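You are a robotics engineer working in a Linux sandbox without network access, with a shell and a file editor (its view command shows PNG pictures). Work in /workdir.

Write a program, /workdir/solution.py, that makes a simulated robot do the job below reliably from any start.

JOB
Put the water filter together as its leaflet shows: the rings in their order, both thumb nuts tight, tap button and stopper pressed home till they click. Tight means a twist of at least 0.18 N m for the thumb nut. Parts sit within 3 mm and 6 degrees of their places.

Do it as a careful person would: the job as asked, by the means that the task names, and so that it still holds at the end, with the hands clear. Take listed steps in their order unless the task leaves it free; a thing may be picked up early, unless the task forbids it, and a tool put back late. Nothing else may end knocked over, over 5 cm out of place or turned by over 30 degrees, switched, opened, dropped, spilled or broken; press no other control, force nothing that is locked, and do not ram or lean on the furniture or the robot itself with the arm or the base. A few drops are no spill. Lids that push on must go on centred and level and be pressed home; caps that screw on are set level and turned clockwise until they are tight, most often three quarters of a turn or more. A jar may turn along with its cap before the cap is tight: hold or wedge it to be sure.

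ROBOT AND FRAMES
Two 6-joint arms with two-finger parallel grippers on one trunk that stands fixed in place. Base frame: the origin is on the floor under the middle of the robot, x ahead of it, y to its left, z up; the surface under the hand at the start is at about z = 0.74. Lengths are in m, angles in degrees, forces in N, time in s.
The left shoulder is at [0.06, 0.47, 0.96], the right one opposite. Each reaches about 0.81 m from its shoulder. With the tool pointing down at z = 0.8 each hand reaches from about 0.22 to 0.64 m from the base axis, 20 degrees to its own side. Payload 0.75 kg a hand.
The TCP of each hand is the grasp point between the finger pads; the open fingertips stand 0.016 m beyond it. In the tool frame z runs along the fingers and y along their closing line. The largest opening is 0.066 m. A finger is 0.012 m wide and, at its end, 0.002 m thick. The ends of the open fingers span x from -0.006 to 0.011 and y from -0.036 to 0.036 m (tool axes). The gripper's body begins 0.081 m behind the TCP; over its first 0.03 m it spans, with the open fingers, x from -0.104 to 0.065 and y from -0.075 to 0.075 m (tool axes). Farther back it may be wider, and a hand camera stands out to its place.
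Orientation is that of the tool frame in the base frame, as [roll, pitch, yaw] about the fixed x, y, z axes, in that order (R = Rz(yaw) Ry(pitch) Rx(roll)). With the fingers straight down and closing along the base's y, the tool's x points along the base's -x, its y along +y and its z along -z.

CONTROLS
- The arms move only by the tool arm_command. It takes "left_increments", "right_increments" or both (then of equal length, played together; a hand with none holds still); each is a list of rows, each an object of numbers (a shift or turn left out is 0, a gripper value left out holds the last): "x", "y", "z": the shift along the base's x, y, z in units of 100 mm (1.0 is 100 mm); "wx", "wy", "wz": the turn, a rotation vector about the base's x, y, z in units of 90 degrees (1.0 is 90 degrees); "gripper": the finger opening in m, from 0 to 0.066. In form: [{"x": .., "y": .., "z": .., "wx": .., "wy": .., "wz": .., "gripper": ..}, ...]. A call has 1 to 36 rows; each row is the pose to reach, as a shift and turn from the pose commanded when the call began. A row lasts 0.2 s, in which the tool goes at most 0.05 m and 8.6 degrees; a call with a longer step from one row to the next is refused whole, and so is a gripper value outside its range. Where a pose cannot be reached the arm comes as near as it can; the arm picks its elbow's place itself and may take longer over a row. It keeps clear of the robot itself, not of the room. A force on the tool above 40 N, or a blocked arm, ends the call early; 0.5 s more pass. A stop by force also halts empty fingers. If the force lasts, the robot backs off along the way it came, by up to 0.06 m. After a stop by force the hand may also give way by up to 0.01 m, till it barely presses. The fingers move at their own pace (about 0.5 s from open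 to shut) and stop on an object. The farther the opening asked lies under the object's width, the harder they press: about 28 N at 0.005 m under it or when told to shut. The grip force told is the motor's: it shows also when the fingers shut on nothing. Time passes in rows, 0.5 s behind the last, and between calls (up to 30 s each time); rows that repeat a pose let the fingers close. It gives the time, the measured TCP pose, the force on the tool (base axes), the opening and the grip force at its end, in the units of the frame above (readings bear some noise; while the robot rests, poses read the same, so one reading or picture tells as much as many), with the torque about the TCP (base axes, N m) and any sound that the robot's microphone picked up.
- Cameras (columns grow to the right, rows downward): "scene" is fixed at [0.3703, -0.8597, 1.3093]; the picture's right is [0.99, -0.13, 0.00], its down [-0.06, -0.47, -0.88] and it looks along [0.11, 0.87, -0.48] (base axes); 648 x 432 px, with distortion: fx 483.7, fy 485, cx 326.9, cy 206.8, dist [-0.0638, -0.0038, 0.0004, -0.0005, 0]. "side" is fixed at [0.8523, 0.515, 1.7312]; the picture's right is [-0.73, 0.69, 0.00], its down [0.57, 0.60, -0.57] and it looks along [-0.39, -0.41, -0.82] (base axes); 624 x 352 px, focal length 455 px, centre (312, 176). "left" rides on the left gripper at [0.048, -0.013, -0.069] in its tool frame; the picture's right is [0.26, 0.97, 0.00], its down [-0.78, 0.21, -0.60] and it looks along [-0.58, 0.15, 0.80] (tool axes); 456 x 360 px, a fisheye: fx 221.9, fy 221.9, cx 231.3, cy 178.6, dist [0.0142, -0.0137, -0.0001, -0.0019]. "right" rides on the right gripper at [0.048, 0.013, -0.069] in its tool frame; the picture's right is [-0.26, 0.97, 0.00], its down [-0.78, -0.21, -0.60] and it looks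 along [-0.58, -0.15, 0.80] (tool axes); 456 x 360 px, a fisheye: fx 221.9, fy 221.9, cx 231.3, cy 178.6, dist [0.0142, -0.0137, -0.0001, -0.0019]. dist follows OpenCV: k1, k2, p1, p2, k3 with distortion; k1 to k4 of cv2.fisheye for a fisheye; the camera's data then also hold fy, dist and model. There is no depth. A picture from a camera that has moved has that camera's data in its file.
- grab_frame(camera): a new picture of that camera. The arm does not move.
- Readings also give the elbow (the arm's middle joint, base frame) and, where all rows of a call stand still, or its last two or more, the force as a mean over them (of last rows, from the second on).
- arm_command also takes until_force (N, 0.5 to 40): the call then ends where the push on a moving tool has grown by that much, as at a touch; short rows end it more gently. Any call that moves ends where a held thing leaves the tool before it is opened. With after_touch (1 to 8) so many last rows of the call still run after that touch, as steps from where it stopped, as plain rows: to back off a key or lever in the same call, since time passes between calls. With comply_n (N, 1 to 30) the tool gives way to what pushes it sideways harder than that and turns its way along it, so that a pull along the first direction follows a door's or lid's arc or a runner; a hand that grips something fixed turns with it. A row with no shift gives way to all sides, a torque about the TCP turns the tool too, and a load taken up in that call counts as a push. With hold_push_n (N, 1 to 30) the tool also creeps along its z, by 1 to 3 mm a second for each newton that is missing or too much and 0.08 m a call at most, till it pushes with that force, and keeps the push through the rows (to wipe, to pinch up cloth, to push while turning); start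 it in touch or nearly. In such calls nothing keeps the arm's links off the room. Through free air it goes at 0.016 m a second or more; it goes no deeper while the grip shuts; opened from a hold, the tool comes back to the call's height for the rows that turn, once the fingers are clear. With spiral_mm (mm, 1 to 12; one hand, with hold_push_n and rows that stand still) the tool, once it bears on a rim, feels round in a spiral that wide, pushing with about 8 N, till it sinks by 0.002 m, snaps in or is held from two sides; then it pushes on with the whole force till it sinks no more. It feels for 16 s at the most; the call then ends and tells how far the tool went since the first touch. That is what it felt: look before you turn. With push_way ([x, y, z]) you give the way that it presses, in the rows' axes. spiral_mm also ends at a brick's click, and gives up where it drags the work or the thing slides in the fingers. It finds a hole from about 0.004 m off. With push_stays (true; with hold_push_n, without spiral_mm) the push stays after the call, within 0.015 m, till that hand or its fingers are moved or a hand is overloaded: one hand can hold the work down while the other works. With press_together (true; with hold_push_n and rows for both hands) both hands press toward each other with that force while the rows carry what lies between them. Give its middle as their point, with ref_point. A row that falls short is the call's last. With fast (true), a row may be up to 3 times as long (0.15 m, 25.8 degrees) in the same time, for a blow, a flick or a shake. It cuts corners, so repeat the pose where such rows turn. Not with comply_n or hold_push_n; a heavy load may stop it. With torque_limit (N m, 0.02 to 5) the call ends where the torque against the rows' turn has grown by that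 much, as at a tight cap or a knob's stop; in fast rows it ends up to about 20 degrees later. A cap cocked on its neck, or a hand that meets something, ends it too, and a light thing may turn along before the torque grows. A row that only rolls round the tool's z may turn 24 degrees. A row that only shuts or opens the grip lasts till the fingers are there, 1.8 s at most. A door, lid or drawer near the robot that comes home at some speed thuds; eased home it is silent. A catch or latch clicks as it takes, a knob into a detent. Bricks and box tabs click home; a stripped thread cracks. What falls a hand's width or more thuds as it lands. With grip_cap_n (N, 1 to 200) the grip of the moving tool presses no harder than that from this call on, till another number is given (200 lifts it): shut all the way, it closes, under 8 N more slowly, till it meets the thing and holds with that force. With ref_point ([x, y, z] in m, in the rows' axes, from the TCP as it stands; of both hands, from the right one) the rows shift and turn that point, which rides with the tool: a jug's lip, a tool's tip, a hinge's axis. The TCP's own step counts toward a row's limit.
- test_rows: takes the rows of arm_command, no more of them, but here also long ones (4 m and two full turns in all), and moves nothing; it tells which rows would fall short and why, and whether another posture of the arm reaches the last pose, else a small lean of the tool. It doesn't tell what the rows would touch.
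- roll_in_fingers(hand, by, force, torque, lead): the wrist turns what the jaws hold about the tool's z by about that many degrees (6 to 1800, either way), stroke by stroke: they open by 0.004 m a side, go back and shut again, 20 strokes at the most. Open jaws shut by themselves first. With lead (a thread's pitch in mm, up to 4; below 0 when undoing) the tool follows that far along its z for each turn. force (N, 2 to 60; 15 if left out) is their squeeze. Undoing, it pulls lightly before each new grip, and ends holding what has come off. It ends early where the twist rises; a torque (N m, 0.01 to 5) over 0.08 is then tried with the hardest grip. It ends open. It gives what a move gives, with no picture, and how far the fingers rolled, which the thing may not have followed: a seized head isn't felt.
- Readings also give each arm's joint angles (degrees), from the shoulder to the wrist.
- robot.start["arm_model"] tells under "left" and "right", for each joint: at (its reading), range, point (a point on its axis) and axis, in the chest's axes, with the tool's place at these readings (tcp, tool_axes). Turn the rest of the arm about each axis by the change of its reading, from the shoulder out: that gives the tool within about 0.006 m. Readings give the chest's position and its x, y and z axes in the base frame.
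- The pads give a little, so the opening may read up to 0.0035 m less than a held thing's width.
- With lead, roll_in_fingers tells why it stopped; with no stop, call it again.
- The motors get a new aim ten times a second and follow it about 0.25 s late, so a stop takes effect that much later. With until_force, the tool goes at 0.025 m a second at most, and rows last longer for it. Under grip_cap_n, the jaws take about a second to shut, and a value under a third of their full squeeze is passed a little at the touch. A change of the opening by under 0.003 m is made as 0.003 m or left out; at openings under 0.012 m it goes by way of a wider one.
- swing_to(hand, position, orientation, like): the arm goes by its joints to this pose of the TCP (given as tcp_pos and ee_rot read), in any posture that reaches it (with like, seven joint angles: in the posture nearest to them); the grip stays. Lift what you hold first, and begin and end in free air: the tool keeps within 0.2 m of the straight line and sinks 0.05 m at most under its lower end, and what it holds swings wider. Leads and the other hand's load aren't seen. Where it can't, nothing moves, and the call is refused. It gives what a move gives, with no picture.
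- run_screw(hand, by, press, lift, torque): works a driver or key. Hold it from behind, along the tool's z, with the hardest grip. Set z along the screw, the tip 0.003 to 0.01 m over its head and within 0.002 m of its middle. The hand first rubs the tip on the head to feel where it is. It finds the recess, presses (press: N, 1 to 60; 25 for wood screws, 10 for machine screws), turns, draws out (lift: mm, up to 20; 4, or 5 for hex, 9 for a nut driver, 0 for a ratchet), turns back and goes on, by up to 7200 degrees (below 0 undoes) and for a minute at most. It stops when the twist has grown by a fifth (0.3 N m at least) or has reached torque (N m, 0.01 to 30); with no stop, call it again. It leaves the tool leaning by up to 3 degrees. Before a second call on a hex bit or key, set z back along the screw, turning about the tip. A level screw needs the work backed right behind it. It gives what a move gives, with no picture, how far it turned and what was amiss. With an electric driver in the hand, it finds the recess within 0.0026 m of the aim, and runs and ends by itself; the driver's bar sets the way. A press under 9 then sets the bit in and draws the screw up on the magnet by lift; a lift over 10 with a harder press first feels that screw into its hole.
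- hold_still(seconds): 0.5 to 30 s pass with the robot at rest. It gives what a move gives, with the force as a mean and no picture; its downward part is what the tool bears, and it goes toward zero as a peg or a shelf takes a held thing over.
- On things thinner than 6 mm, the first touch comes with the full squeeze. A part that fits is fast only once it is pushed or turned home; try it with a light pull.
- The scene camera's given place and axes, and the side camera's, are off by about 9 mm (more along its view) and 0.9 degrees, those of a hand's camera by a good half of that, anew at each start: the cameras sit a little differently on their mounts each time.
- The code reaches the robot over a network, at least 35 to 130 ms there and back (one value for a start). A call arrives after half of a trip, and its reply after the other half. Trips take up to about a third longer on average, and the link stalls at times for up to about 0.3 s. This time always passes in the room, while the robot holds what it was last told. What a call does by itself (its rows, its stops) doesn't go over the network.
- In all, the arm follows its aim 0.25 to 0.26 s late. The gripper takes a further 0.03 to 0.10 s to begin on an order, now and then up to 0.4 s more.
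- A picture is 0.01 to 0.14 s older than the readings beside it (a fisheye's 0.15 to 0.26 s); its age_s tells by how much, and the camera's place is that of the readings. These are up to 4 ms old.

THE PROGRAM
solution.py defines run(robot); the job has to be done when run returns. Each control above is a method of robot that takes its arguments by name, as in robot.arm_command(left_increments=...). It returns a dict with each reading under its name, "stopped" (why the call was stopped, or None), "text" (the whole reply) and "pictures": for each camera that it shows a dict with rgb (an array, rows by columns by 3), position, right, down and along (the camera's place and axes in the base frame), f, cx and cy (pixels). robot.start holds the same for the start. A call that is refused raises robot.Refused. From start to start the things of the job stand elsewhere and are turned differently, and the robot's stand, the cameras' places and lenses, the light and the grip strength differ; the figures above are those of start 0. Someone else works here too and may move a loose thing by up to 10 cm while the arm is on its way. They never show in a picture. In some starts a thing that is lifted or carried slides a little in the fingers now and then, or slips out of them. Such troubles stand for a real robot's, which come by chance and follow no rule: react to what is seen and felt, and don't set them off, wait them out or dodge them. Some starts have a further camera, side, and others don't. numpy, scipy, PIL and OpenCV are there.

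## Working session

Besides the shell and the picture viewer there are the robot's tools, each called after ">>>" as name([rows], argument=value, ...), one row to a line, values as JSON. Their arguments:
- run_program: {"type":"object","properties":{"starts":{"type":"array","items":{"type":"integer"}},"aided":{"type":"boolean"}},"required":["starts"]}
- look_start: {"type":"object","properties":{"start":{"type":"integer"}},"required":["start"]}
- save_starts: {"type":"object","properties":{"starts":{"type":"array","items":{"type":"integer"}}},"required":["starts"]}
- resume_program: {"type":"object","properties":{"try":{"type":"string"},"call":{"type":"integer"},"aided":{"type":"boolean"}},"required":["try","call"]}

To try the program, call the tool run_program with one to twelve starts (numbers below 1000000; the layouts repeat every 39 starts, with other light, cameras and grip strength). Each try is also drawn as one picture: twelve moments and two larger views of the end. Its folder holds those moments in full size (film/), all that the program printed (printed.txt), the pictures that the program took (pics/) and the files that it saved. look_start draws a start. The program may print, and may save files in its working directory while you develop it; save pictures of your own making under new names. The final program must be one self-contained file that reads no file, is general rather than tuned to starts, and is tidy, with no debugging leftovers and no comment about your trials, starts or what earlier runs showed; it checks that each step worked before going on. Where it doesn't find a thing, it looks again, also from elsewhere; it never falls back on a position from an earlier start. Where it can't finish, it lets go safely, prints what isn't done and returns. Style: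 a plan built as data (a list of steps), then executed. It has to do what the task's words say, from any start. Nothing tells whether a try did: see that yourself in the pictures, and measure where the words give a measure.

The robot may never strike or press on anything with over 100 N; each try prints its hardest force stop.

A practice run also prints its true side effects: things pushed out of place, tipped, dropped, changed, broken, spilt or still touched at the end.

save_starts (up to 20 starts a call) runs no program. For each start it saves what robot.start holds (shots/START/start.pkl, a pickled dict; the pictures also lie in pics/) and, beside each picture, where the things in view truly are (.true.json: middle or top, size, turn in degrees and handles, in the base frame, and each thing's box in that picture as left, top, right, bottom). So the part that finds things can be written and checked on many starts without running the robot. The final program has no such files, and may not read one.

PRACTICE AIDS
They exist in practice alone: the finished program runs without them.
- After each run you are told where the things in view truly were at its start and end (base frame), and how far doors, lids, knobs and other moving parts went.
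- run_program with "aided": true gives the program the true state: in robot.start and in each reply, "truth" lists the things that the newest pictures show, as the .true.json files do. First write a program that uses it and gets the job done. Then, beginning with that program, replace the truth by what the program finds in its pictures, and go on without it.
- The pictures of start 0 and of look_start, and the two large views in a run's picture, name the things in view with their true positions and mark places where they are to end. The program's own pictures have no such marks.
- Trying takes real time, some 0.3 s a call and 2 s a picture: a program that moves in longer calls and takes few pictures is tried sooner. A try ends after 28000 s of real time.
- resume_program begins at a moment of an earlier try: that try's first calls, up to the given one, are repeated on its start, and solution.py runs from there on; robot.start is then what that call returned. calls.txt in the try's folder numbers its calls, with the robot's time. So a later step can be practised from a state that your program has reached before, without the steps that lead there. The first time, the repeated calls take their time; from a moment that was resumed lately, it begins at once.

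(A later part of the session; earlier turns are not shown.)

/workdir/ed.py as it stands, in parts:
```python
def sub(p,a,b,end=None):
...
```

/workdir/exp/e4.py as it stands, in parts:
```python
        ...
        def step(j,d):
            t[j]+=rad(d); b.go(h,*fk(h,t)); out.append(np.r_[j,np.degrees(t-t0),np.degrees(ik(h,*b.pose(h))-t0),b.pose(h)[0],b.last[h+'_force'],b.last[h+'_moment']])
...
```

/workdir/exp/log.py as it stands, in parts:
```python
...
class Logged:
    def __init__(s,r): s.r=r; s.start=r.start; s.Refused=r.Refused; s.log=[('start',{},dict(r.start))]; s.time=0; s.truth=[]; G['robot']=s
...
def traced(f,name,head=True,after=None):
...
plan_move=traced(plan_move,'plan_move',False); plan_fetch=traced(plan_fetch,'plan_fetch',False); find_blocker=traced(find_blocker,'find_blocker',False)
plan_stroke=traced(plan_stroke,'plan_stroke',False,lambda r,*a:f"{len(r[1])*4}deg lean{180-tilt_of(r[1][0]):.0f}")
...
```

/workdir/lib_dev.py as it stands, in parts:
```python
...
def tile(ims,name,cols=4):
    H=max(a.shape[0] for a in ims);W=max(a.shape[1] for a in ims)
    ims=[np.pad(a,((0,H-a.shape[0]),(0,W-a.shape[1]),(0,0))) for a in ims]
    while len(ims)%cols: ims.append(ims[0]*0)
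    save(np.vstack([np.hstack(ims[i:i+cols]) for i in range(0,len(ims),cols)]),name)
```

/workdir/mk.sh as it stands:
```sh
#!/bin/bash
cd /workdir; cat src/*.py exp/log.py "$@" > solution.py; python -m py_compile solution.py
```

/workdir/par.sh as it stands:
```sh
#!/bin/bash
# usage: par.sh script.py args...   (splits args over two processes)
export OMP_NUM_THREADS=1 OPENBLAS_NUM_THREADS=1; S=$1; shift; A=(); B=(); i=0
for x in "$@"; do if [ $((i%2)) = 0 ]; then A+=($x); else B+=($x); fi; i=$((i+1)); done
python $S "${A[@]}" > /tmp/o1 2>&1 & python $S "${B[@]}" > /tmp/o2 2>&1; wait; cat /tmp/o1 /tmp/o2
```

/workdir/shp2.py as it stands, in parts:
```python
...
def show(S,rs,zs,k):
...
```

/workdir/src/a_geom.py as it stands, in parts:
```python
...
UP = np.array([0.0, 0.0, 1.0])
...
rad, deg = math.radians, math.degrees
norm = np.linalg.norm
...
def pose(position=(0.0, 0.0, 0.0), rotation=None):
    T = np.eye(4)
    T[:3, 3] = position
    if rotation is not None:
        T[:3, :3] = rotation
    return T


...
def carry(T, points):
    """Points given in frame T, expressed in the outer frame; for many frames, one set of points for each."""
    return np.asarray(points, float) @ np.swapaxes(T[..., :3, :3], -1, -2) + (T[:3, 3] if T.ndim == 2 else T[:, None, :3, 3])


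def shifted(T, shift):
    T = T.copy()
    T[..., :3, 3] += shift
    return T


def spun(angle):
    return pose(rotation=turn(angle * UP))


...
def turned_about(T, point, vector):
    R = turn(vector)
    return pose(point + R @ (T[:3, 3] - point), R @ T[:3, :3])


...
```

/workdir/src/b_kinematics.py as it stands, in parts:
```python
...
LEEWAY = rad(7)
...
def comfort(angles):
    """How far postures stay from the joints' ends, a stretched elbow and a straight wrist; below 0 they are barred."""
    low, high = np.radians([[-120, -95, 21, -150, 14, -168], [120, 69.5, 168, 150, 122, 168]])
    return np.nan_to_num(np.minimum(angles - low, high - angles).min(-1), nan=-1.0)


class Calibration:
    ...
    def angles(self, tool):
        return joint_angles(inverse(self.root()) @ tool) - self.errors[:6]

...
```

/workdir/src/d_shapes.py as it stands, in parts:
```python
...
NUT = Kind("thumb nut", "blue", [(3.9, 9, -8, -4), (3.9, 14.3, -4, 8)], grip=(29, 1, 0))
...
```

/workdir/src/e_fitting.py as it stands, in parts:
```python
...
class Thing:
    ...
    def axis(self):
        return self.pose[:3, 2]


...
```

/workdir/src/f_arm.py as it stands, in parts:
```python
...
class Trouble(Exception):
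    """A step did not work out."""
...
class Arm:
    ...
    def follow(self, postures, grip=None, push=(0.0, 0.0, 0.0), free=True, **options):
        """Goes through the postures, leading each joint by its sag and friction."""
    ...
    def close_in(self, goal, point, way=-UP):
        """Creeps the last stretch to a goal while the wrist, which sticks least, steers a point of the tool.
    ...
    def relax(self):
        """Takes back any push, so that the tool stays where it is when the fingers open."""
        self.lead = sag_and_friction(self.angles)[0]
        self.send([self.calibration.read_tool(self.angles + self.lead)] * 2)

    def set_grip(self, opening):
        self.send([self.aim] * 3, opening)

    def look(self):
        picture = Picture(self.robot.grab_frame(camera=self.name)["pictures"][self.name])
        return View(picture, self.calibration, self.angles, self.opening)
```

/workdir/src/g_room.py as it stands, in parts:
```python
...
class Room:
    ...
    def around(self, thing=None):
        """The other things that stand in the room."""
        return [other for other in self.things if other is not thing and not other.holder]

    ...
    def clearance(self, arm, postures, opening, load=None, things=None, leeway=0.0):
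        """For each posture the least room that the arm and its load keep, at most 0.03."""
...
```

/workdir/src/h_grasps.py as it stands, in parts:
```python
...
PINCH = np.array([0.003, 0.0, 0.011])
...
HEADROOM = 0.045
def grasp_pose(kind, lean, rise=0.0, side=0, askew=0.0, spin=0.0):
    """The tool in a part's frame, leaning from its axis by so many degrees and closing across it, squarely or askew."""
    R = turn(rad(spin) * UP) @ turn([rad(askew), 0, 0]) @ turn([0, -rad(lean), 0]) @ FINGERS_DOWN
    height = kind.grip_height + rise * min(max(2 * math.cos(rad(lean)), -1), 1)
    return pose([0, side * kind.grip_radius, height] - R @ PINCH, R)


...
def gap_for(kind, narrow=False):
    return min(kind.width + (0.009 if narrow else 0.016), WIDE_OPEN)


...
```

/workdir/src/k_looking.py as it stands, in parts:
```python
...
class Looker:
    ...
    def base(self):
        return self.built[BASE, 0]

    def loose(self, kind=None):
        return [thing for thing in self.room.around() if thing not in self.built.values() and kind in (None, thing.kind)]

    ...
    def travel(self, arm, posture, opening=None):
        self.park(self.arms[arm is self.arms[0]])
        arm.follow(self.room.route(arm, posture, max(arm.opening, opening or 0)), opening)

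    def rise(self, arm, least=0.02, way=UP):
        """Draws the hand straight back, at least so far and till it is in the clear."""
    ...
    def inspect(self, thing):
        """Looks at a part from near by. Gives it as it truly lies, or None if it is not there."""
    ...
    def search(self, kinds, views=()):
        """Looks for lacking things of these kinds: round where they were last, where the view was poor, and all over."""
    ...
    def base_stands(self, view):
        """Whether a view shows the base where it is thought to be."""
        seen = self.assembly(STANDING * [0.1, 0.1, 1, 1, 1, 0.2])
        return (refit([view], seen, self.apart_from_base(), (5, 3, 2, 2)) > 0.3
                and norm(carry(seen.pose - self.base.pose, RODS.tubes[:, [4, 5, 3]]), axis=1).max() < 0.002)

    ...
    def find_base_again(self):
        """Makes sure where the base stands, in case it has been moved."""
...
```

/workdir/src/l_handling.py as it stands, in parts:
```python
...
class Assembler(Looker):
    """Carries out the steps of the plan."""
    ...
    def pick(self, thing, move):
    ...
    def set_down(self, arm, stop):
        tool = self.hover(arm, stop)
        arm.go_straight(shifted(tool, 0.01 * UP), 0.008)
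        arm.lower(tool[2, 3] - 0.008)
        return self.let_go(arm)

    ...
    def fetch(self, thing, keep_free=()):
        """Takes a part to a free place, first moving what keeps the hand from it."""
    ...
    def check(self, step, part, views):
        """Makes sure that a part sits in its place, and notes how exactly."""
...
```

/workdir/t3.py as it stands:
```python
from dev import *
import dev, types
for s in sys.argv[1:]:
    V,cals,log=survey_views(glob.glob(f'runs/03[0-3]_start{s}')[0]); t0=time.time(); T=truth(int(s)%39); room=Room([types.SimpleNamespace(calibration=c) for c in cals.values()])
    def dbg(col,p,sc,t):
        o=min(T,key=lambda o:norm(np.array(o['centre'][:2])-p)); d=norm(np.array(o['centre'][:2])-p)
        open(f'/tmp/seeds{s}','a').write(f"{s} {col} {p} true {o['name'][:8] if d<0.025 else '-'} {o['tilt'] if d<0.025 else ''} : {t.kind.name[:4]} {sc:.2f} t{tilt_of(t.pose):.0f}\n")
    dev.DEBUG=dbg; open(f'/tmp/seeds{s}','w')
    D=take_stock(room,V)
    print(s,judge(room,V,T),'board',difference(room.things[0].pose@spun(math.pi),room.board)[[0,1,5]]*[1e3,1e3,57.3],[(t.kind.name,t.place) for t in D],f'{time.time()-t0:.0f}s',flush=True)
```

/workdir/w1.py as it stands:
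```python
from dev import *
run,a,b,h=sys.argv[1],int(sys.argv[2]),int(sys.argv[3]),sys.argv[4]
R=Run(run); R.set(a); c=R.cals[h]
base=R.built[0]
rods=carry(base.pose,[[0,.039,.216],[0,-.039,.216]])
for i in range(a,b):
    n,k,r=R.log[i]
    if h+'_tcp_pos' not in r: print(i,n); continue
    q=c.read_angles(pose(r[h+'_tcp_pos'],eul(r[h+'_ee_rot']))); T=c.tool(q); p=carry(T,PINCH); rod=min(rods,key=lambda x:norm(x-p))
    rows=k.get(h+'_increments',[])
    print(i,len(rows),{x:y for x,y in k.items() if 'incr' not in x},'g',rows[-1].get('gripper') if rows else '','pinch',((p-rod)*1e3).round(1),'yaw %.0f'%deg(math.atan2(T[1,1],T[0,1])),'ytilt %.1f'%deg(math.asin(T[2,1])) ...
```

```bash
cd /workdir && cat ed.py && cat > /tmp/e1.py <<'E'
from ed import sub
sub('d','''    def __init__(self, name, colour, tubes, grip=(0, 0, 0), glass=(), count=2, two_faced=False):
        self.name, self.colour, self.count, self.two_faced = name, colour, count, two_faced
''','''    def __init__(self, name, colour, tubes, grip=(0, 0, 0), glass=(), count=2, two_faced=False, clearness=1.0):
        self.name, self.colour, self.count, self.two_faced, self.clearness = name, colour, count, two_faced, clearness
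''')
sub('d','''    The grip is given by its width, its height and its distance from the axis."""''','''    The grip is given by its width, its height and its distance from the axis. Clearness is how well its edges show."""''')
sub('d','''[(22, 26.6, -31, 30), (4, 22, 25, 30)], grip=(54, 14, 0))''','''[(22, 26.8, -31, 28.3), (4.1, 24.4, 25, 31)], grip=(54, 14, 0), clearness=0.7)''')
sub('e','''    return found / total


def refit''','''    return found / total / thing.kind.clearness


def refit''')
sub('h','def plan_stroke','''def plan_stroke(room, nut):
    """The arm and the tool's poses for the longest clockwise turn that can be given to a nut, leaning little if it can be."""
    best, most = None, 0.0
    upright = nut.pose @ np.array([spun(-angle) for angle in np.radians(np.arange(0, 720, STROKE_STEP))])
    for arm in room.arms:
        for lean in range(-60, 66, 6):
            tools = upright @ grasp_pose(NUT, lean, 0.001)
            postures = arm.calibration.angles(tools)
            clear = room.clearance(arm, postures[:len(tools) // 2], gap_for(NUT, True), things=room.around(nut)) > 0.002
            fine = np.tile(clear, 2) & (comfort(postures) > rad(3))
            fine[1:] &= np.nan_to_num(abs(np.diff(postures, axis=0)).max(1), nan=9) < rad(12)
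            first, end = max(np.flatnonzero(np.diff(np.r_[0, fine, 0])).reshape(-1, 2), key=np.ptp, default=(0, 0))
            middle, merit = (first + end) // 2, min(end - first, 60) / (1 + abs(lean) / 60 + 0.1 * (lean < 0))
            if merit > most and comfort(arm.calibration.angles(shifted(tools[middle], NUT_HEADROOM * UP))) > 0:
                best, most = (arm, tools[max(first, middle - 30):min(end, middle + 30)]), merit
    if best is None or len(best[1]) < 10:
        raise Trouble("there is no room to turn the thumb nut")
    return best


''','# ---------------------------------------------------------------- choosing viewpoints')
sub('h','HEADROOM = 0.045','HEADROOM, NUT_HEADROOM = 0.045, 0.035\nSTROKE_STEP = 4')
sub('k','''    def travel(self, arm, posture, opening=None):
''','''    def travel(self, arm, posture, opening=None):
        if comfort(posture) < -LEEWAY:
            raise Trouble(f"the {arm.name} arm cannot reach that far")
''')
sub('l','    def bring(self, step):','''    def choose(self, step):
        """The part for a step: one that lies at its place already, else the one farthest to that side."""
        self.search([step.kind])
        if not self.loose(step.kind):
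            raise Trouble(f"no {step.kind.name} was found")
        place = self.goal(step, []).pose[:3, 3]
        return max(self.loose(step.kind), key=lambda thing: (norm(thing.place[:2] - place[:2]) < 0.03,
                                                             thing.place[1] * (place - self.base.place)[1]))

    def bring(self, step):
        """Gets a part for the step into a hand, in a grasp that serves at its place, unless it lies there already."""
        part = None
        for _ in range(6):
            part = self.inspect(part if part in self.loose(step.kind) else self.choose(step))
            if part not in self.loose(step.kind):
                continue
            goal = self.goal(step, self.room.around(part))
            if norm(part.place - goal.pose[:3, 3]) < 0.0025:
                return part
            move = plan_move(self.room, part, goal)
            if move is None:
                part = self.fetch(part)
                continue
            self.pick(part, move)
            if move.stop.final:
                return part
            self.set_down(move.arm, move.stop)
        raise Trouble(f"the {step.kind.name} could not be gripped as its place asks")

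''','    def line_up')
sub('l','    def tighten(self, step):','''    def stroke(self, arm, nut, count, push):
        """Grips a nut and turns it about its axis, as seen in the fingers. Tells after how many steps the twist stopped it."""
        arm.set_grip(0)
        seen = replace(nut, spread=UPRIGHT)
        if abs(arm.opening - NUT.width) > 0.005 or refit([arm.look()], seen, (), (8, 5, 3, 2)) < 0.3:
            raise Trouble("the fingers missed the thumb nut")
        nut.pose, start = pose(seen.place), arm.tool
        postures = arm.calibration.angles(np.array([turned_about(start, nut.place, -rad(STROKE_STEP) * index * UP) for index in range(count)]))
        try:
            arm.follow(postures[1::OPT['skip']], push=-push * UP, free=False, torque_limit=0.25)
            reached = count
        except Stopped:
            reached = int(norm(postures - arm.angles, axis=1).argmin())
        arm.relax()
        arm.set_grip(gap_for(NUT, True))
        return reached

    def tighten(self, step):
        """Turns a nut clockwise, stroke by stroke, till the twist stops a stroke and then another at its very start."""
        nut = self.built[step.slot]
        nut.pose = planned = shifted(self.goal(step, []).pose, 0.004 * UP)
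        arm, tools = plan_stroke(self.room, nut)
        at = middle = len(tools) // 2
        self.travel(arm, arm.calibration.angles(shifted(tools[at], NUT_HEADROOM * UP)), gap_for(NUT, True))
        if not self.base_stands(arm.look()) or arm.close_in(tools[at], PINCH) > 0.005:
            raise Trouble("the base is not where it was")
        stalls, turned = 0, self.turned.get(step.slot, 0)
        while stalls < 2:
            if turned > 11 * 360 or norm(nut.place - planned[:3, 3]) > 0.015:
                raise Trouble("the thumb nut does not turn tight")
            arm.follow(arm.calibration.angles(shifted(tools[:at + 1:2][::-1], nut.place - planned[:3, 3])))
            at = self.stroke(arm, nut, len(tools), 12 if turned > 4 * 360 else OPT['push'])
            stalls = 0 if at == len(tools) else stalls + 1 if at < 10 else 1
            turned += STROKE_STEP * at
            self.turned[step.slot] = min(turned, 5 * 360)
        arm.follow(arm.calibration.angles(shifted(tools[min(at, middle):middle + 1], nut.place - planned[:3, 3])))
        self.rise(arm, HEADROOM)
        view = arm.look()
        if norm((nut.place - planned[:3, 3])[:2]) > 0.0015:
            self.find_base_again()
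        self.check(step, nut, [view])

''','    def recover')
sub('e','GRIPPED = ','UPRIGHT = np.array([0.003, 0.003, 0.003, 0.01, 0.01, 1e-4])\nGRIPPED = ')
E
python /tmp/e1.py; cat >> exp/log.py <<'E'
OPT=dict(skip=1,push=0)
def true_of(name,p):
    c=[o for o in G['robot'].truth if o['name']==name and 'centre' in o]
    o=min(c,key=lambda o:norm(np.array(o['centre'])-p),default=None)
    return f"true{o['centre']} yaw{o['yaw']}" if o else ''
def _st(r,w,a,n,c,p):
    m=[x[2] for x in G['robot'].log[-4:] if x[0]=='arm_command' and 'torque_limit' in x[1]][-1]
    return f"{r}/{c} p{p} {(n.place*1e3).round(1)} a{G['a']:.2f} off{((carry(a.tool,PINCH)-n.place)*1e3).round(1)} M{m[a.name+'_moment'][2]} "+true_of('thumb nut',n.place)
Assembler.stroke=traced(Assembler.stroke,'stroke',False,_st)
E
cat > exp/e40.py <<'E'
_t=Assembler.tighten
def _t2(s,step):
    OPT.update(push=0 if step.place[1]>0 else 8); return _t(s,step)
Assembler.tighten=_t2
E
./mk.sh exp/e40.py; (./par.sh t3.py 0 1 2 3 4 5 6 7 8 9 10 11 12 13 17 20 22 24 26 28 29 30 35 37 2>&1 | cut -c1-260); ls runs | grep -E "^03[0-3]" | tr '\n' ' '
```

```text
def sub(p,a,b,end=None):
    p='/workdir/src/'+[f for f in __import__('os').listdir('/workdir/src') if f[0]==p][0] if len(p)==1 else p
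    s=open(p).read()
    if end is not None:
        assert s.count(a)==1,(p,a,s.count(a)); i=s.index(a); j=s.index(end,i+1) if end else len(s); s=s[:i]+b+s[j:]
    else:
        assert s.count(a)==1,(p,a,s.count(a)); s=s.replace(a,b)
    open(p,'w').write(s)
Traceback (most recent call last):
  File "/workdir/t3.py", line 4, in <module>
    V,cals,log=survey_views(glob.glob(f'runs/03[0-3]_start{s}')[0]); t0=time.time(); T=truth(int(s)%39); room=Room([types.SimpleNamespace(calibration=c) for c in cals.values()])
               ~~~~~~~~~~~~^^^^^^^^^^^^^^^^^^^^^^^^^^^^^^^^^^^^^^^^
  File "/workdir/dev.py", line 36, in survey_views
    vs=[v for v in V if v.h==h]; M=mount_from_fingers([v.picture for v in vs],c.read_mount,vs[0].opening)
                                                                                           ~~^^^
IndexError: list index out of range
1 G[0.  0.  0.3][-0.7  0.3 -0.2] worst 1.7 | base [ 0.  -0.4 -0.2  0.5] | btn[0.63 0.1  0.76] 0 a0.75 board [-40.14  -1.27   0.06] [] 34s
Traceback (most recent call last):
  File "/workdir/t3.py", line 4, in <module>
    V,cals,log=survey_views(glob.glob(f'runs/03[0-3]_start{s}')[0]); t0=time.time(); T=truth(int(s)%39); room=Room([types.SimpleNamespace(calibration=c) for c in cals.values()])
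                            ~~~~~~~~~~~~~~~~~~~~~~~~~~~~~~~~~~~^^^
IndexError: list index out of range
030_start10 030_start11 030_start13 030_start17 030_start20 030_start22 030_start24 030_start26 030_start28 030_start32 030_start35 030_start6 031_start1 031_start12 031_start2 031_start23 031_start25 031_start29 031_start30 031_start31 031_start37 031_start5 031_start7 031_start9 032_start0 033_start13 
```

```bash
cd /workdir; (nohup ./par.sh t3.py 10 11 13 17 20 22 24 26 28 32 35 6 1 12 2 23 25 29 30 31 37 5 7 9 > /tmp/t3.out 2>&1 &) ; sleep 1; echo started
```

```text
started
```

>>> run_program(starts=[0,20,7,9,2,3], aided=true)

```text
start 0: the program ran to its end; ended at 630 s after 408 calls; force stops 0; side effects: wf tap is still touched; picture: runs/038_start0/film.png
truly, at the start (base frame, m): filter base middle [0.417, 0.096, 0.861], turned -93.0 degrees; rubber seat middle [0.262, 0.379, 0.756], turned 15.0 degrees; mineral ring middle [0.235, 0.287, 0.759], turned 17.0 degrees; upper tank middle [0.547, 0.428, 0.804], turned -121.0 degrees; carbon ring middle [0.443, 0.241, 0.761], turned -71.0 degrees; ceramic candle middle [0.234, 0.073, 0.783], turned 157.0 degrees; rubber seat middle [0.271, -0.223, 0.756], turned -120.0 degrees; mineral ring middle [0.453, -0.323, 0.761], turned -106.0 degrees; carbon ring middle [0.224, -0.136, 0.761], turned 73.0 degrees; sand ring middle [0.356, 0.396, 0.761], turned 104.0 degrees; sand ring middle [0.366, -0.04, 0.761], turned -144.0 degrees; ceramic candle middle [0.301, -0.109, 0.783], turned -176.0 degrees; tank lid middle [0.443, -0.186, 0.769], turned -93.0 degrees; thumb nut middle [0.403, 0.515, 0.76], turned -81.0 degrees; thumb nut middle [0.284, -0.334, 0.76], turned -125.0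 degrees; filler stopper middle [0.435, -0.058, 0.764], turned -111.0 degrees
truly, at the end (base frame, m): filter base middle [0.417, 0.097, 0.861], turned -94.0 degrees; rubber seat middle [0.262, 0.379, 0.756], turned 15.0 degrees; mineral ring middle [0.235, 0.287, 0.759], turned 16.0 degrees; upper tank middle [0.547, 0.428, 0.804], turned -121.0 degrees; carbon ring middle [0.443, 0.241, 0.761], turned -71.0 degrees; ceramic candle middle [0.234, 0.073, 0.783], turned 157.0 degrees; rubber seat middle [0.271, -0.223, 0.756], turned -120.0 degrees; mineral ring middle [0.453, -0.323, 0.761], turned -106.0 degrees; carbon ring middle [0.225, -0.136, 0.761], turned 73.0 degrees; sand ring middle [0.356, 0.396, 0.761], turned 104.0 degrees; sand ring middle [0.366, -0.04, 0.761], turned -144.0 degrees; ceramic candle middle [0.301, -0.109, 0.783], turned -176.0 degrees; tank lid middle [0.443, -0.186, 0.769], turned -93.0 degrees; thumb nut middle [0.403, 0.515, 0.76], turned -81.0 degrees; thumb nut middle [0.284, -0.334, 0.76], turned -125.0 degrees; filler stopper middle [0.436, -0.058, 0.764], turned -111.0 degrees
The hands are not clear: there is no place to put the tap button down.
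Stopped, because there is no place to put the tap button down. Not done: fit the tap button, press the tap button, fit a rubber seat, fit a rubber seat, fit a mineral ring, fit a mineral ring, fit a carbon ring, fit a carbon ring, fit a sand ring, fit a sand ring, fit a ceramic candle, fit a ceramic candle, fit a thumb nut, fit a thumb nut, tighten a thumb nut, tighten a thumb nut, fit the upper tank, fit the tank lid, fit the filler stopper, press the filler stopper.

start 20: the program ran to its end; ended at 2516 s after 1413 calls; force stops 0; side effects: none; picture: runs/038_start20/film.png
truly, at the start (base frame, m): filter base middle [0.523, -0.039, 0.861], turned -89.0 degrees; rubber seat middle [0.352, -0.035, 0.756], turned -178.0 degrees; mineral ring middle [0.306, 0.118, 0.761], turned -40.0 degrees; upper tank middle [0.609, 0.244, 0.804], turned 157.0 degrees; carbon ring middle [0.406, 0.272, 0.761], turned 62.0 degrees; ceramic candle middle [0.448, 0.145, 0.783], turned 176.0 degrees; rubber seat middle [0.321, -0.41, 0.756], turned 83.0 degrees; mineral ring middle [0.37, -0.312, 0.761], turned 17.0 degrees; carbon ring middle [0.314, -0.111, 0.761], turned 15.0 degrees; sand ring middle [0.338, 0.21, 0.761], turned -114.0 degrees; sand ring middle [0.322, -0.18, 0.761], turned -131.0 degrees; ceramic candle middle [0.498, -0.487, 0.783], turned -172.0 degrees; tank lid middle [0.534, -0.33, 0.769], turned -89.0 degrees; thumb nut middle [0.376, 0.384, 0.76], turned 60.0 degrees; thumb nut middle [0.374, -0.472, 0.76], turned 177.0 degrees; filler stopper middle [0.482, -0.176, 0.764], turned -137.0 degrees
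truly, at the end (base frame, m): filter base middle [0.525, -0.053, 0.861], turned -88.0 degrees; rubber seat middle [0.542, -0.013, 0.889], turned 159.0 degrees; mineral ring middle [0.542, -0.013, 0.903], turned -38.0 degrees; upper tank middle [0.609, 0.244, 0.804], turned 157.0 degrees; ceramic candle middle [0.542, -0.013, 0.925], turned 131.0 degrees; rubber seat middle [0.546, -0.091, 0.889], turned 25.0 degrees; mineral ring middle [0.546, -0.091, 0.903], turned 114.0 degrees; carbon ring middle [0.545, -0.091, 0.921], turned 64.0 degrees; sand ring middle [0.542, -0.013, 0.939], turned -29.0 degrees; sand ring middle [0.545, -0.091, 0.939], turned -57.0 degrees; ceramic candle middle [0.546, -0.091, 0.925], turned -63.0 degrees; tank lid middle [0.534, -0.33, 0.769], turned -89.0 degrees; thumb nut middle [0.542, -0.013, 0.971], turned 120.0 degrees; thumb nut middle [0.546, -0.091, 0.964], turned 161.0 degrees; filler stopper middle [0.482, -0.176, 0.764], turned -137.0 degrees; tap button middle [0.428, -0.057, 0.823], turned -58.0 degrees
Stopped, because the fingers missed the thumb nut. Not done: tighten a thumb nut, tighten a thumb nut, fit the upper tank, fit the tank lid, fit the filler stopper, press the filler stopper.

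start 7: the program ran to its end; ended at 1484 s after 709 calls; force stops 0; side effects: none; picture: runs/038_start7/film.png
truly, at the start (base frame, m): filter base middle [0.569, 0.006, 0.861], turned -86.0 degrees; rubber seat middle [0.347, 0.096, 0.756], turned -132.0 degrees; mineral ring middle [0.337, 0.44, 0.761], turned -49.0 degrees; upper tank middle [0.558, 0.298, 0.804], turned -88.0 degrees; carbon ring middle [0.391, 0.241, 0.761], turned -142.0 degrees; ceramic candle middle [0.638, 0.153, 0.783], turned -156.0 degrees; rubber seat middle [0.383, -0.409, 0.756], turned -83.0 degrees; mineral ring middle [0.35, -0.274, 0.759], turned -108.0 degrees; carbon ring middle [0.367, 0.016, 0.761], turned -49.0 degrees; sand ring middle [0.32, 0.368, 0.757], turned 70.0 degrees; sand ring middle [0.42, -0.053, 0.761], turned -79.0 degrees; ceramic candle middle [0.475, -0.131, 0.783], turned -88.0 degrees; tank lid middle [0.564, -0.411, 0.769], turned -51.0 degrees; thumb nut middle [0.417, 0.313, 0.76], turned 87.0 degrees; thumb nut middle [0.424, -0.201, 0.76], turned 68.0 degrees; filler stopper middle [0.576, -0.125, 0.764], turned -157.0 degrees
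truly, at the end (base frame, m): filter base middle [0.569, 0.005, 0.861], turned -86.0 degrees; rubber seat middle [0.586, 0.045, 0.889], turned 180.0 degrees; mineral ring middle [0.586, 0.045, 0.903], turned 92.0 degrees; upper tank middle [0.558, 0.298, 0.804], turned -88.0 degrees; carbon ring middle [0.585, 0.046, 0.921], turned 145.0 degrees; ceramic candle middle [0.638, 0.153, 0.783], turned -156.0 degrees; rubber seat middle [0.592, -0.032, 0.889], turned -132.0 degrees; mineral ring middle [0.592, -0.032, 0.903], turned 55.0 degrees; carbon ring middle [0.592, -0.032, 0.921], turned -98.0 degrees; sand ring middle [0.586, 0.045, 0.939], turned -134.0 degrees; sand ring middle [0.592, -0.031, 0.939], turned -56.0 degrees; ceramic candle middle [0.592, -0.031, 0.925], turned -124.0 degrees; tank lid middle [0.564, -0.411, 0.769], turned -51.0 degrees; thumb nut middle [0.417, 0.313, 0.76], turned 87.0 degrees; thumb nut middle [0.424, -0.201, 0.76], turned 68.0 degrees; filler stopper middle [0.576, -0.125, 0.764], turned -157.0 degrees
Stopped, because the ceramic candle is no longer where it was. Not done: fit a ceramic candle, fit a thumb nut, fit a thumb nut, tighten a thumb nut, tighten a thumb nut, fit the upper tank, fit the tank lid, fit the filler stopper, press the filler stopper.

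start 9: the program ran to its end; ended at 2114 s after 1127 calls; force stops 0; side effects: none; picture: runs/038_start9/film.png
truly, at the start (base frame, m): filter base middle [0.547, 0.051, 0.861], turned -87.0 degrees; rubber seat middle [0.38, 0.178, 0.756], turned -9.0 degrees; mineral ring middle [0.519, 0.468, 0.761], turned -94.0 degrees; upper tank middle [0.573, 0.332, 0.804], turned -87.0 degrees; carbon ring middle [0.367, 0.501, 0.755], turned 72.0 degrees; ceramic candle middle [0.577, 0.192, 0.783], turned 45.0 degrees; rubber seat middle [0.499, -0.388, 0.756], turned -71.0 degrees; mineral ring middle [0.418, -0.261, 0.761], turned -113.0 degrees; carbon ring middle [0.414, -0.151, 0.761], turned -87.0 degrees; sand ring middle [0.411, 0.397, 0.761], turned 86.0 degrees; sand ring middle [0.391, -0.091, 0.761], turned 64.0 degrees; ceramic candle middle [0.383, 0.036, 0.783], turned 153.0 degrees; tank lid middle [0.555, -0.237, 0.769], turned -92.0 degrees; thumb nut middle [0.38, 0.339, 0.76], turned -15.0 degrees; thumb nut middle [0.409, -0.385, 0.76], turned 50.0 degrees; filler stopper middle [0.488, -0.099, 0.764], turned 177.0 degrees
truly, at the end (base frame, m): filter base middle [0.541, 0.049, 0.861], turned -91.0 degrees; rubber seat middle [0.561, 0.087, 0.889], turned -84.0 degrees; mineral ring middle [0.561, 0.087, 0.903], turned -62.0 degrees; upper tank middle [0.573, 0.332, 0.804], turned -87.0 degrees; carbon ring middle [0.561, 0.087, 0.921], turned -65.0 degrees; ceramic candle middle [0.561, 0.088, 0.925], turned 52.0 degrees; rubber seat middle [0.56, 0.01, 0.889], turned -87.0 degrees; mineral ring middle [0.56, 0.01, 0.903], turned 148.0 degrees; carbon ring middle [0.56, 0.01, 0.921], turned -173.0 degrees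; sand ring middle [0.561, 0.088, 0.939], turned -26.0 degrees; sand ring middle [0.56, 0.009, 0.939], turned 15.0 degrees; ceramic candle middle [0.56, 0.011, 0.925], turned -161.0 degrees; tank lid middle [0.555, -0.237, 0.769], turned -92.0 degrees; thumb nut middle [0.561, 0.088, 0.971], turned -110.0 degrees; thumb nut middle [0.56, 0.01, 0.964], turned -114.0 degrees; filler stopper middle [0.488, -0.098, 0.764], turned 177.0 degrees
Stopped, because the fingers missed the thumb nut. Not done: tighten a thumb nut, tighten a thumb nut, fit the upper tank, fit the tank lid, fit the filler stopper, press the filler stopper.

start 2: the program ran to its end; ended at 2188 s after 1244 calls; force stops 0; side effects: none; picture: runs/038_start2/film.png
truly, at the start (base frame, m): filter base middle [0.498, 0.032, 0.861], turned -100.0 degrees; rubber seat middle [0.28, 0.113, 0.756], turned 37.0 degrees; mineral ring middle [0.272, 0.231, 0.761], turned 31.0 degrees; upper tank middle [0.533, 0.369, 0.804], turned -103.0 degrees; carbon ring middle [0.438, 0.185, 0.761], turned 85.0 degrees; ceramic candle middle [0.367, 0.221, 0.783], turned 81.0 degrees; rubber seat middle [0.427, -0.196, 0.756], turned 71.0 degrees; mineral ring middle [0.234, -0.245, 0.758], turned -137.0 degrees; carbon ring middle [0.315, 0.021, 0.761], turned -33.0 degrees; sand ring middle [0.285, 0.366, 0.761], turned 86.0 degrees; sand ring middle [0.528, -0.157, 0.761], turned 31.0 degrees; ceramic candle middle [0.37, -0.107, 0.783], turned -92.0 degrees; tank lid middle [0.432, -0.416, 0.767], turned -16.0 degrees; thumb nut middle [0.348, 0.446, 0.76], turned -57.0 degrees; thumb nut middle [0.25, -0.414, 0.748], turned -129.0 degrees; filler stopper middle [0.46, -0.118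, 0.764], turned 15.0 degrees
truly, at the end (base frame, m): filter base middle [0.493, 0.026, 0.861], turned -96.0 degrees; rubber seat middle [0.517, 0.063, 0.889], turned 110.0 degrees; mineral ring middle [0.517, 0.063, 0.903], turned 153.0 degrees; upper tank middle [0.532, 0.369, 0.804], turned -103.0 degrees; carbon ring middle [0.518, 0.063, 0.921], turned -162.0 degrees; ceramic candle middle [0.517, 0.062, 0.925], turned 168.0 degrees; rubber seat middle [0.509, -0.015, 0.889], turned 15.0 degrees; mineral ring middle [0.509, -0.015, 0.903], turned 84.0 degrees; carbon ring middle [0.509, -0.015, 0.921], turned -89.0 degrees; sand ring middle [0.518, 0.063, 0.939], turned 175.0 degrees; sand ring middle [0.509, -0.015, 0.939], turned -1.0 degrees; ceramic candle middle [0.509, -0.015, 0.925], turned -88.0 degrees; tank lid middle [0.432, -0.417, 0.767], turned -16.0 degrees; thumb nut middle [0.517, 0.063, 0.971], turned 4.0 degrees; thumb nut middle [0.509, -0.015, 0.964], turned -46.0 degrees; filler stopper middle [0.459, -0.118, 0.764], turned 15.0 degrees
Stopped, because the fingers missed the thumb nut. Not done: tighten a thumb nut, tighten a thumb nut, fit the upper tank, fit the tank lid, fit the filler stopper, press the filler stopper.

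start 3: the program ran to its end; ended at 1767 s after 941 calls; force stops 0; side effects: none; picture: runs/038_start3/film.png
truly, at the start (base frame, m): filter base middle [0.416, -0.027, 0.861], turned -88.0 degrees; rubber seat middle [0.468, 0.116, 0.756], turned 79.0 degrees; mineral ring middle [0.291, 0.373, 0.761], turned -98.0 degrees; upper tank middle [0.521, 0.278, 0.804], turned 89.0 degrees; carbon ring middle [0.257, 0.216, 0.761], turned -74.0 degrees; ceramic candle middle [0.35, 0.116, 0.783], turned -88.0 degrees; rubber seat middle [0.249, -0.397, 0.756], turned 95.0 degrees; mineral ring middle [0.311, -0.266, 0.761], turned 22.0 degrees; carbon ring middle [0.229, -0.221, 0.758], turned 139.0 degrees; sand ring middle [0.409, 0.402, 0.761], turned 96.0 degrees; sand ring middle [0.247, -0.143, 0.761], turned 141.0 degrees; ceramic candle middle [0.405, -0.161, 0.783], turned -82.0 degrees; tank lid middle [0.465, -0.305, 0.769], turned -88.0 degrees; thumb nut middle [0.208, 0.272, 0.752], turned 156.0 degrees; thumb nut middle [0.312, -0.369, 0.76], turned 138.0 degrees; filler stopper middle [0.562, -0.156, 0.764], turned -36.0 degrees
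truly, at the end (base frame, m): filter base middle [0.417, -0.028, 0.861], turned -88.0 degrees; rubber seat middle [0.434, 0.011, 0.889], turned 115.0 degrees; mineral ring middle [0.435, 0.011, 0.903], turned 142.0 degrees; upper tank middle [0.521, 0.278, 0.804], turned 89.0 degrees; carbon ring middle [0.434, 0.011, 0.921], turned 9.0 degrees; ceramic candle middle [0.435, 0.011, 0.925], turned -124.0 degrees; rubber seat middle [0.437, -0.067, 0.889], turned -2.0 degrees; mineral ring middle [0.438, -0.066, 0.903], turned -51.0 degrees; carbon ring middle [0.438, -0.066, 0.921], turned 59.0 degrees; sand ring middle [0.434, 0.011, 0.939], turned 133.0 degrees; sand ring middle [0.438, -0.066, 0.939], turned 75.0 degrees; ceramic candle middle [0.438, -0.066, 0.925], turned -118.0 degrees; tank lid middle [0.465, -0.305, 0.769], turned -88.0 degrees; thumb nut middle [0.435, 0.011, 0.971], turned -115.0 degrees; thumb nut middle [0.438, -0.067, 0.964], turned 7.0 degrees; filler stopper middle [0.562, -0.156, 0.764], turned -36.0 degrees
  r = _umath_linalg.det(a, signature=signature)
CRASH
```

```bash
cd /workdir; cut -c1-230 /tmp/t3.out | sed 's/board \[[^]]*\]//' | grep -E "LACKS|BAD|candle|ceram|Error" ; echo; sed -n '/^tighten/,$p' runs/038_start3/out.txt | cut -c1-170 | head -75
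```

```text
20 G[0.  0.1 0.1][-0.2  2.  -0.2] worst 1.1 | base [ 0.5  0.3 -0.2  0.1] | minera e0.7 tilt 0/0 a0.51 | btn[0.49 0.08 0.76] 0 a0.73 | sand r e0.4 tilt 0/0 a0.53 | LACKS sand ring  [('sand ring', array([
35 G[0.  0.1 0.5][-2.9  4.4 -0.2] worst 4.9 | base [-0.2  0.2 -0.1 -0.1] | filler e4.9 tilt 24/33 a0.65 | btn[0.26 0.27 0.76] 0 a0.68 | LACKS carbon ring  [('carbon ring', array([ 0.17, -0.31,  0.76])),
32 G[ 0.   0.1 -0.3][-4.8 -0.2 -0.1] worst 2.0 | base [-0.7  0.2 -0.1 -0.3] | btn[0.54 0.19 0.76] 0 a0.75 | cerami e0.5 tilt 0/0 a0.51 | LACKS sand ring  [('sand ring', array([0.37, 0.36, 0.76]))] 44s

tighten [837 1445s] tighten a thumb nut 39
  =plan_stroke right  232deg lean6 
  =base_stands  True a0.45 
  =close_in -0.001157 aside[-0.3 -0.5] 
  =stroke  58/58 p0 [441.7 -69.1 971.6] a0.68 off[ 0.4  1.5 -6.9] M0.22 true[0.436, -0.066, 0.971] yaw69.0 
  =stroke  58/58 p0 [441.3 -69.5 970.7] a0.71 off[ 0.4 -0.4 -2.3] M0.12 true[0.436, -0.066, 0.971] yaw-159.0 
  =stroke  58/58 p0 [441.5 -69.6 970.1] a0.74 off[ 0.9  0.9 -0.1] M0.16 true[0.436, -0.066, 0.97] yaw-27.0 
  =stroke  58/58 p0 [442.5 -69.6 969.5] a0.75 off[-0.2 -0.3  1.4] M0.1 true[0.436, -0.066, 0.969] yaw102.0 
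  =stroke  58/58 p0 [441.9 -69.2 968. ] a0.72 off[-0.1  1.4  2. ] M0.2 true[0.436, -0.066, 0.968] yaw-131.0 
  =stroke  58/58 p0 [442.4 -69.5 967.8] a0.72 off[ 0.9 -0.3 -1.6] M0.17 true[0.436, -0.066, 0.967] yaw1.0 
  =stroke  58/58 p0 [442.6 -69.4 967. ] a0.75 off[ 0.3 -0.1 -1. ] M0.22 true[0.437, -0.066, 0.967] yaw135.0 
  =stroke  58/58 p12 [443.2 -69.3 966.5] a0.69 off[-0.2  0.6  0.8] M0.18 true[0.437, -0.066, 0.966] yaw-88.0 
  =stroke  58/58 p12 [443.5 -69.2 965.9] a0.73 off[-0.7 -0.6  4.2] M0.17 true[0.437, -0.066, 0.965] yaw46.0 
  !! 935 None stopped in row 8 (right hand): the torque grew by the amount asked; the commanded pose is now the measured one
  =stroke  45/58 p12 [443.3 -69.2 964.5] a0.63 off[0.1 1.2 7.5] M-0.47 true[0.438, -0.066, 0.964] yaw-178.0 
  XX stroke Trouble the fingers missed the thumb nut
recover [940 1764s] 
find_base_again [942 1767s] 
  XX find_base_again LinAlgError SVD did not converge
Traceback (most recent call last):
  File "solution.py", line 2107, in run
    try: _run(robot)
         ~~~~^^^^^^^
  File "solution.py", line 2021, in run
    trouble = insist(robot, worker, getattr(worker, to_do[0].action), to_do[0])
  File "solution.py", line 2006, in insist
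    worker.find_base_again()
    ~~~~~~~~~~~~~~~~~~~~~~^^
  File "solution.py", line 2073, in g
    try: r=f(*a,**k)
           ~^^^^^^^^
  File "solution.py", line 1636, in find_base_again
    if self.built and not look_closely():
                          ~~~~~~~~~~~~^^
  File "solution.py", line 1633, in look_closely
    views = self.look_at(carry(self.base.pose, [0.03, 0, 0.19]), 0.12, 5)
  File "solution.py", line 1527, in look_at
    self.travel(arm, posture, WIDE_OPEN)
    ~~~~~~~~~~~^^^^^^^^^^^^^^^^^^^^^^^^^
  File "solution.py", line 1498, in travel
    self.park(self.arms[arm is self.arms[0]])
    ~~~~~~~~~^^^^^^^^^^^^^^^^^^^^^^^^^^^^^^^^
  File "solution.py", line 1493, in park
    arm.follow(self.room.route(arm, REST * MIRROR[arm.name], arm.opening))
               ~~~~~~~~~~~~~~~^^^^^^^^^^^^^^^^^^^^^^^^^^^^^^^^^^^^^^^^^^^
  File "solution.py", line 928, in route
    path = joint_path(corners, 0.012, 4)
  File "solution.py", line 679, in joint_path
    swing = Rotation.from_matrix(tools[1:, :3, :3] @ np.swapaxes(tools[:-1, :3, :3], 1, 2)).magnitude().max()
            ~~~~~~~~~~~~~~~~~~~~^^^^^^^^^^^^^^^^^^^^^^^^^^^^^^^^^^^^^^^^^^^^^^^^^^^^^^^^^^^
  File "scipy/spatial/transform/_rotation.pyx", line 1159, in scipy.spatial.transform._rotation.Rotation.from_matrix
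numpy.linalg.LinAlgError: SVD did not converge

turned [1800] cpu 116.83
```

```bash
cd /workdir && python w1.py runs/038_start3 837 943 right | cut -c1-190 | sed -e "s/'hold_push_n': 3.0, 'push_way': \[-0.0, -0.0, -1.0\]/creep/" -e "s/'torque_limit': 0.25/TL/" | awk 'NR<36 || NR>84'
```

```text
837 0 {} g  pinch [-173.4 -415.   101.2] yaw 89 ytilt 2.6 op 37.8 F [0.9, 0.5, 0.3] q [ -5. -28. 113.   0.  94.  -5.] t 1451
838 23 {} g 0.038 pinch [-3.7 -1.6 35.8] yaw 134 ytilt -0.0 op 37.8 F [-13.7, -15.3, -7.2] q [48. 39. 40. -3. 95.  4.] t 1456
839 grab_frame
840 6 {} g None pinch [-0.7  0.1 26.3] yaw 134 ytilt 0.3 op 37.8 F [10.7, 13.6, 4.7] q [48. 39. 42. -3. 92.  4.] t 1458
841 1 {} g None pinch [-0.7  0.1 26.3] yaw 134 ytilt 0.3 op 37.8 F [4.0, 5.3, 1.3] q [48. 39. 42. -3. 92.  4.] t 1459
842 2 {creep} g None pinch [-0.5  0.4 17.2] yaw 134 ytilt 0.3 op 37.8 F [15.6, 17.6, 4.3] q [48. 39. 44. -3. 91.  4.] t 1460
843 2 {creep} g None pinch [ 0.   0.  12.8] yaw 134 ytilt 0.2 op 37.8 F [15.0, 17.4, 5.1] q [48. 39. 45. -3. 90.  4.] t 1461
844 2 {creep} g None pinch [-0.  -0.1  8.5] yaw 134 ytilt 0.2 op 37.8 F [14.8, 16.1, 3.6] q [48. 39. 46. -3. 89.  4.] t 1462
845 1 {creep} g None pinch [-0.3 -0.3  7. ] yaw 134 ytilt 0.2 op 37.8 F [10.5, 11.8, 2.9] q [48. 39. 46. -3. 89.  4.] t 1463
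846 1 {creep} g None pinch [-0.   0.2  5.9] yaw 134 ytilt 0.2 op 37.8 F [13.3, 15.4, 4.9] q [48. 39. 46. -3. 88.  4.] t 1464
847 1 {creep} g None pinch [0.3 0.2 5.3] yaw 134 ytilt 0.2 op 37.8 F [13.9, 14.7, 3.8] q [48. 39. 47. -3. 88.  4.] t 1465
848 1 {creep} g None pinch [-0.3 -0.5  0.8] yaw 134 ytilt 0.2 op 37.8 F [15.2, 17.0, 3.8] q [48. 39. 48. -3. 88.  4.] t 1466
849 17 {} g None pinch [ 1.2 -1.4  2.3] yaw -110 ytilt 0.2 op 37.8 F [-12.3, -13.9, -5.3] q [  46.   51.   24.    3.  108. -113.] t 1470
850 3 {} g 0.0 pinch [ 1.7 -0.   2.4] yaw -110 ytilt -0.1 op 28.5 F [2.6, 2.7, 3.2] q [  46.   51.   23.    3.  108. -113.] t 1471
851 grab_frame
852 21 {TL} g None pinch [-0.  -1.   2.1] yaw 174 ytilt 0.1 op 28.5 F [15.6, 15.6, 2.3] q [ 47.  40.  44.   1.  91. -38.] t 1479
853 21 {TL} g None pinch [-1.8  0.1  1.7] yaw 98 ytilt -0.2 op 28.5 F [-12.0, -15.3, -5.6] q [50. 40. 44. -7. 91. 41.] t 1484
854 21 {TL} g None pinch [-0.3  2.1  1.7] yaw 22 ytilt -0.6 op 28.5 F [-10.5, -12.4, -2.8] q [ 50.  54.  18.  -8. 111. 115.] t 1489
855 2 {} g None pinch [-0.5  1.7  1.5] yaw 22 ytilt -0.7 op 28.5 F [8.2, 9.9, 4.6] q [ 50.  54.  18.  -8. 111. 115.] t 1490
856 3 {} g 0.038 pinch [ 0.3  2.5 -3.3] yaw 22 ytilt -0.7 op 38.4 F [11.6, 12.8, 2.1] q [ 50.  54.  20.  -8. 110. 115.] t 1491
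857 17 {} g None pinch [-0.2  0.8  6.3] yaw 138 ytilt 0.2 op 38.4 F [13.8, 17.9, 4.3] q [48. 39. 46. -2. 89. -1.] t 1495
858 16 {} g None pinch [-0.3 -0.2  6.5] yaw -111 ytilt 0.1 op 38.4 F [-11.9, -12.2, -3.7] q [  46.   52.   22.    3.  109. -112.] t 1499
859 3 {} g 0.0 pinch [-0.3  0.2  6.5] yaw -110 ytilt 0.0 op 28.5 F [-4.5, -5.8, -0.3] q [  46.   52.   22.    3.  109. -112.] t 1501
860 grab_frame
861 21 {TL} g None pinch [-0.2  0.4  6.3] yaw 174 ytilt -0.1 op 28.5 F [17.5, 16.7, 3.7] q [ 47.  40.  44.   1.  91. -38.] t 1509
862 21 {TL} g None pinch [0.1 0.5 6. ] yaw 98 ytilt 0.0 op 28.5 F [-11.2, -14.5, -6.6] q [49. 40. 43. -7. 91. 41.] t 1514
863 21 {TL} g None pinch [-0.3  0.2  5.7] yaw 22 ytilt -0.2 op 28.5 F [-10.8, -13.1, -3.6] q [ 50.  53.  20.  -8. 110. 115.] t 1518
864 2 {} g None pinch [-0.5  0.1  5.8] yaw 22 ytilt -0.4 op 28.5 F [-7.5, -11.4, -8.1] q [ 50.  53.  19.  -9. 111. 115.] t 1520
865 3 {} g 0.038 pinch [-0.1  0.1  0.3] yaw 22 ytilt -0.6 op 38.4 F [13.5, 14.4, 1.0] q [ 50.  53.  21.  -8. 109. 115.] t 1521
866 17 {} g None pinch [-1.1  0.9  4.4] yaw 138 ytilt 0.0 op 38.4 F [6.8, 7.4, 0.1] q [48. 39. 46. -3. 89. -1.] t 1525
867 16 {} g None pinch [0.3 0.  6. ] yaw -110 ytilt 0.0 op 38.4 F [-12.2, -13.8, -4.0] q [  46.   52.   22.    3.  109. -112.] t 1529
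868 3 {} g 0.0 pinch [0.3 0.2 6. ] yaw -110 ytilt 0.0 op 28.2 F [-5.1, -5.6, 0.3] q [  46.   52.   21.    3.  109. -113.] t 1530
869 grab_frame
870 21 {TL} g None pinch [ 0.1 -0.   6. ] yaw 175 ytilt 0.2 op 28.2 F [15.4, 15.3, 3.0] q [ 47.  41.  43.   1.  92. -38.] t 1539
871 21 {TL} g None pinch [-0.3  0.2  5.6] yaw 99 ytilt -0.1 op 28.2 F [-13.6, -16.1, -6.0] q [49. 41. 43. -6. 92. 40.] t 1544
921 16 {} g None pinch [2.1 0.8 0.9] yaw -110 ytilt 0.1 op 38.4 F [-10.1, -9.9, -1.7] q [  46.   53.   21.    3.  108. -113.] t 1707
922 3 {} g 0.0 pinch [2.5 0.4 0.7] yaw -110 ytilt 0.1 op 26.7 F [11.0, 9.4, 8.3] q [  46.   52.   22.    3.  108. -113.] t 1708
923 grab_frame
924 21 {TL} g None pinch [ 1.4 -0.4 -0.2] yaw 174 ytilt 0.2 op 26.4 F [8.0, 7.1, 12.6] q [ 47.  41.  43.   1.  91. -38.] t 1717
925 21 {TL} g None pinch [ 0.2  0.5 -0.5] yaw 98 ytilt 0.1 op 26.4 F [-7.4, -10.3, 3.2] q [49. 41. 44. -6. 91. 40.] t 1722
926 21 {TL} g None pinch [ 1.1  1.5 -1.1] yaw 22 ytilt -0.2 op 26.4 F [5.3, 6.6, 11.6] q [ 50.  52.  23.  -8. 108. 115.] t 1727
927 2 {} g None pinch [ 0.9  1.6 -1. ] yaw 22 ytilt -0.1 op 26.4 F [10.8, 14.2, 5.3] q [ 50.  52.  24.  -8. 107. 115.] t 1728
928 3 {} g 0.038 pinch [0.9 0.2 2. ] yaw 22 ytilt 0.0 op 38.4 F [-10.0, -11.6, -3.9] q [ 50.  52.  23.  -8. 108. 115.] t 1729
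929 17 {} g None pinch [ 1.1  1.4 -0.5] yaw 138 ytilt -0.3 op 38.4 F [8.1, 11.4, 0.5] q [48. 39. 47. -3. 88. -0.] t 1733
930 16 {} g None pinch [ 2.3  0.8 -0.6] yaw -110 ytilt 0.1 op 38.4 F [-12.4, -13.9, -3.3] q [  46.   52.   23.    3.  108. -113.] t 1737
931 3 {} g 0.0 pinch [ 2.7  0.2 -0.7] yaw -110 ytilt 0.2 op 26.4 F [8.7, 7.8, 7.7] q [  46.   52.   23.    3.  108. -113.] t 1739
932 grab_frame
933 21 {TL} g None pinch [ 1.6 -0.7 -1.7] yaw 174 ytilt 0.4 op 26.4 F [10.1, 10.7, 12.5] q [ 47.  41.  44.   1.  91. -38.] t 1746
934 21 {TL} g None pinch [ 0.5  0.4 -1.8] yaw 98 ytilt 0.2 op 26.4 F [-1.7, -4.3, 5.6] q [49. 41. 44. -6. 91. 40.] t 1751
935 21 {TL} g None pinch [ 0.3  0.9 -2. ] yaw 72 ytilt -0.1 op 26.4 F [3.8, 4.5, 3.5] q [50. 44. 39. -8. 95. 67.] t 1755
936 2 {} g None pinch [ 0.1  0.6 -1.8] yaw 72 ytilt -0.2 op 26.4 F [8.9, 12.0, -1.8] q [50. 43. 39. -8. 95. 66.] t 1756
937 3 {} g 0.038 pinch [1.6 2.1 4. ] yaw 72 ytilt 0.9 op 38.4 F [11.1, 11.4, -0.3] q [50. 43. 39. -8. 95. 66.] t 1758
938 25 {} g None pinch [ 2.7  0.4 12.1] yaw -133 ytilt 1.3 op 38.4 F [-8.7, -7.4, -1.1] q [ 46.  54.  17.   4. 111. -90.] t 1763
939 3 {} g 0.0 pinch [ 2.8  0.1 12. ] yaw -132 ytilt 1.5 op 0.0 F [-5.4, -5.0, 0.5] q [ 46.  55.  15.   4. 112. -90.] t 1764
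940 2 {} g None pinch [ 1.9 -1.4 18.1] yaw -132 ytilt 1.3 op 0.0 F [-5.3, -4.1, 0.3] q [ 46.  54.  15.   4. 112. -90.] t 1765
941 3 {} g 0.012 pinch [ 2.1 -1.5 18.2] yaw -132 ytilt 1.3 op 12.1 F [-3.5, -3.5, 0.0] q [ 46.  55.  13.   4. 113. -90.] t 1767Traceback (most recent call last):
  File "/workdir/w1.py", line 7, in <module>
    n,k,r=R.log[i]
          ~~~~~^^^
IndexError: list index out of range
```

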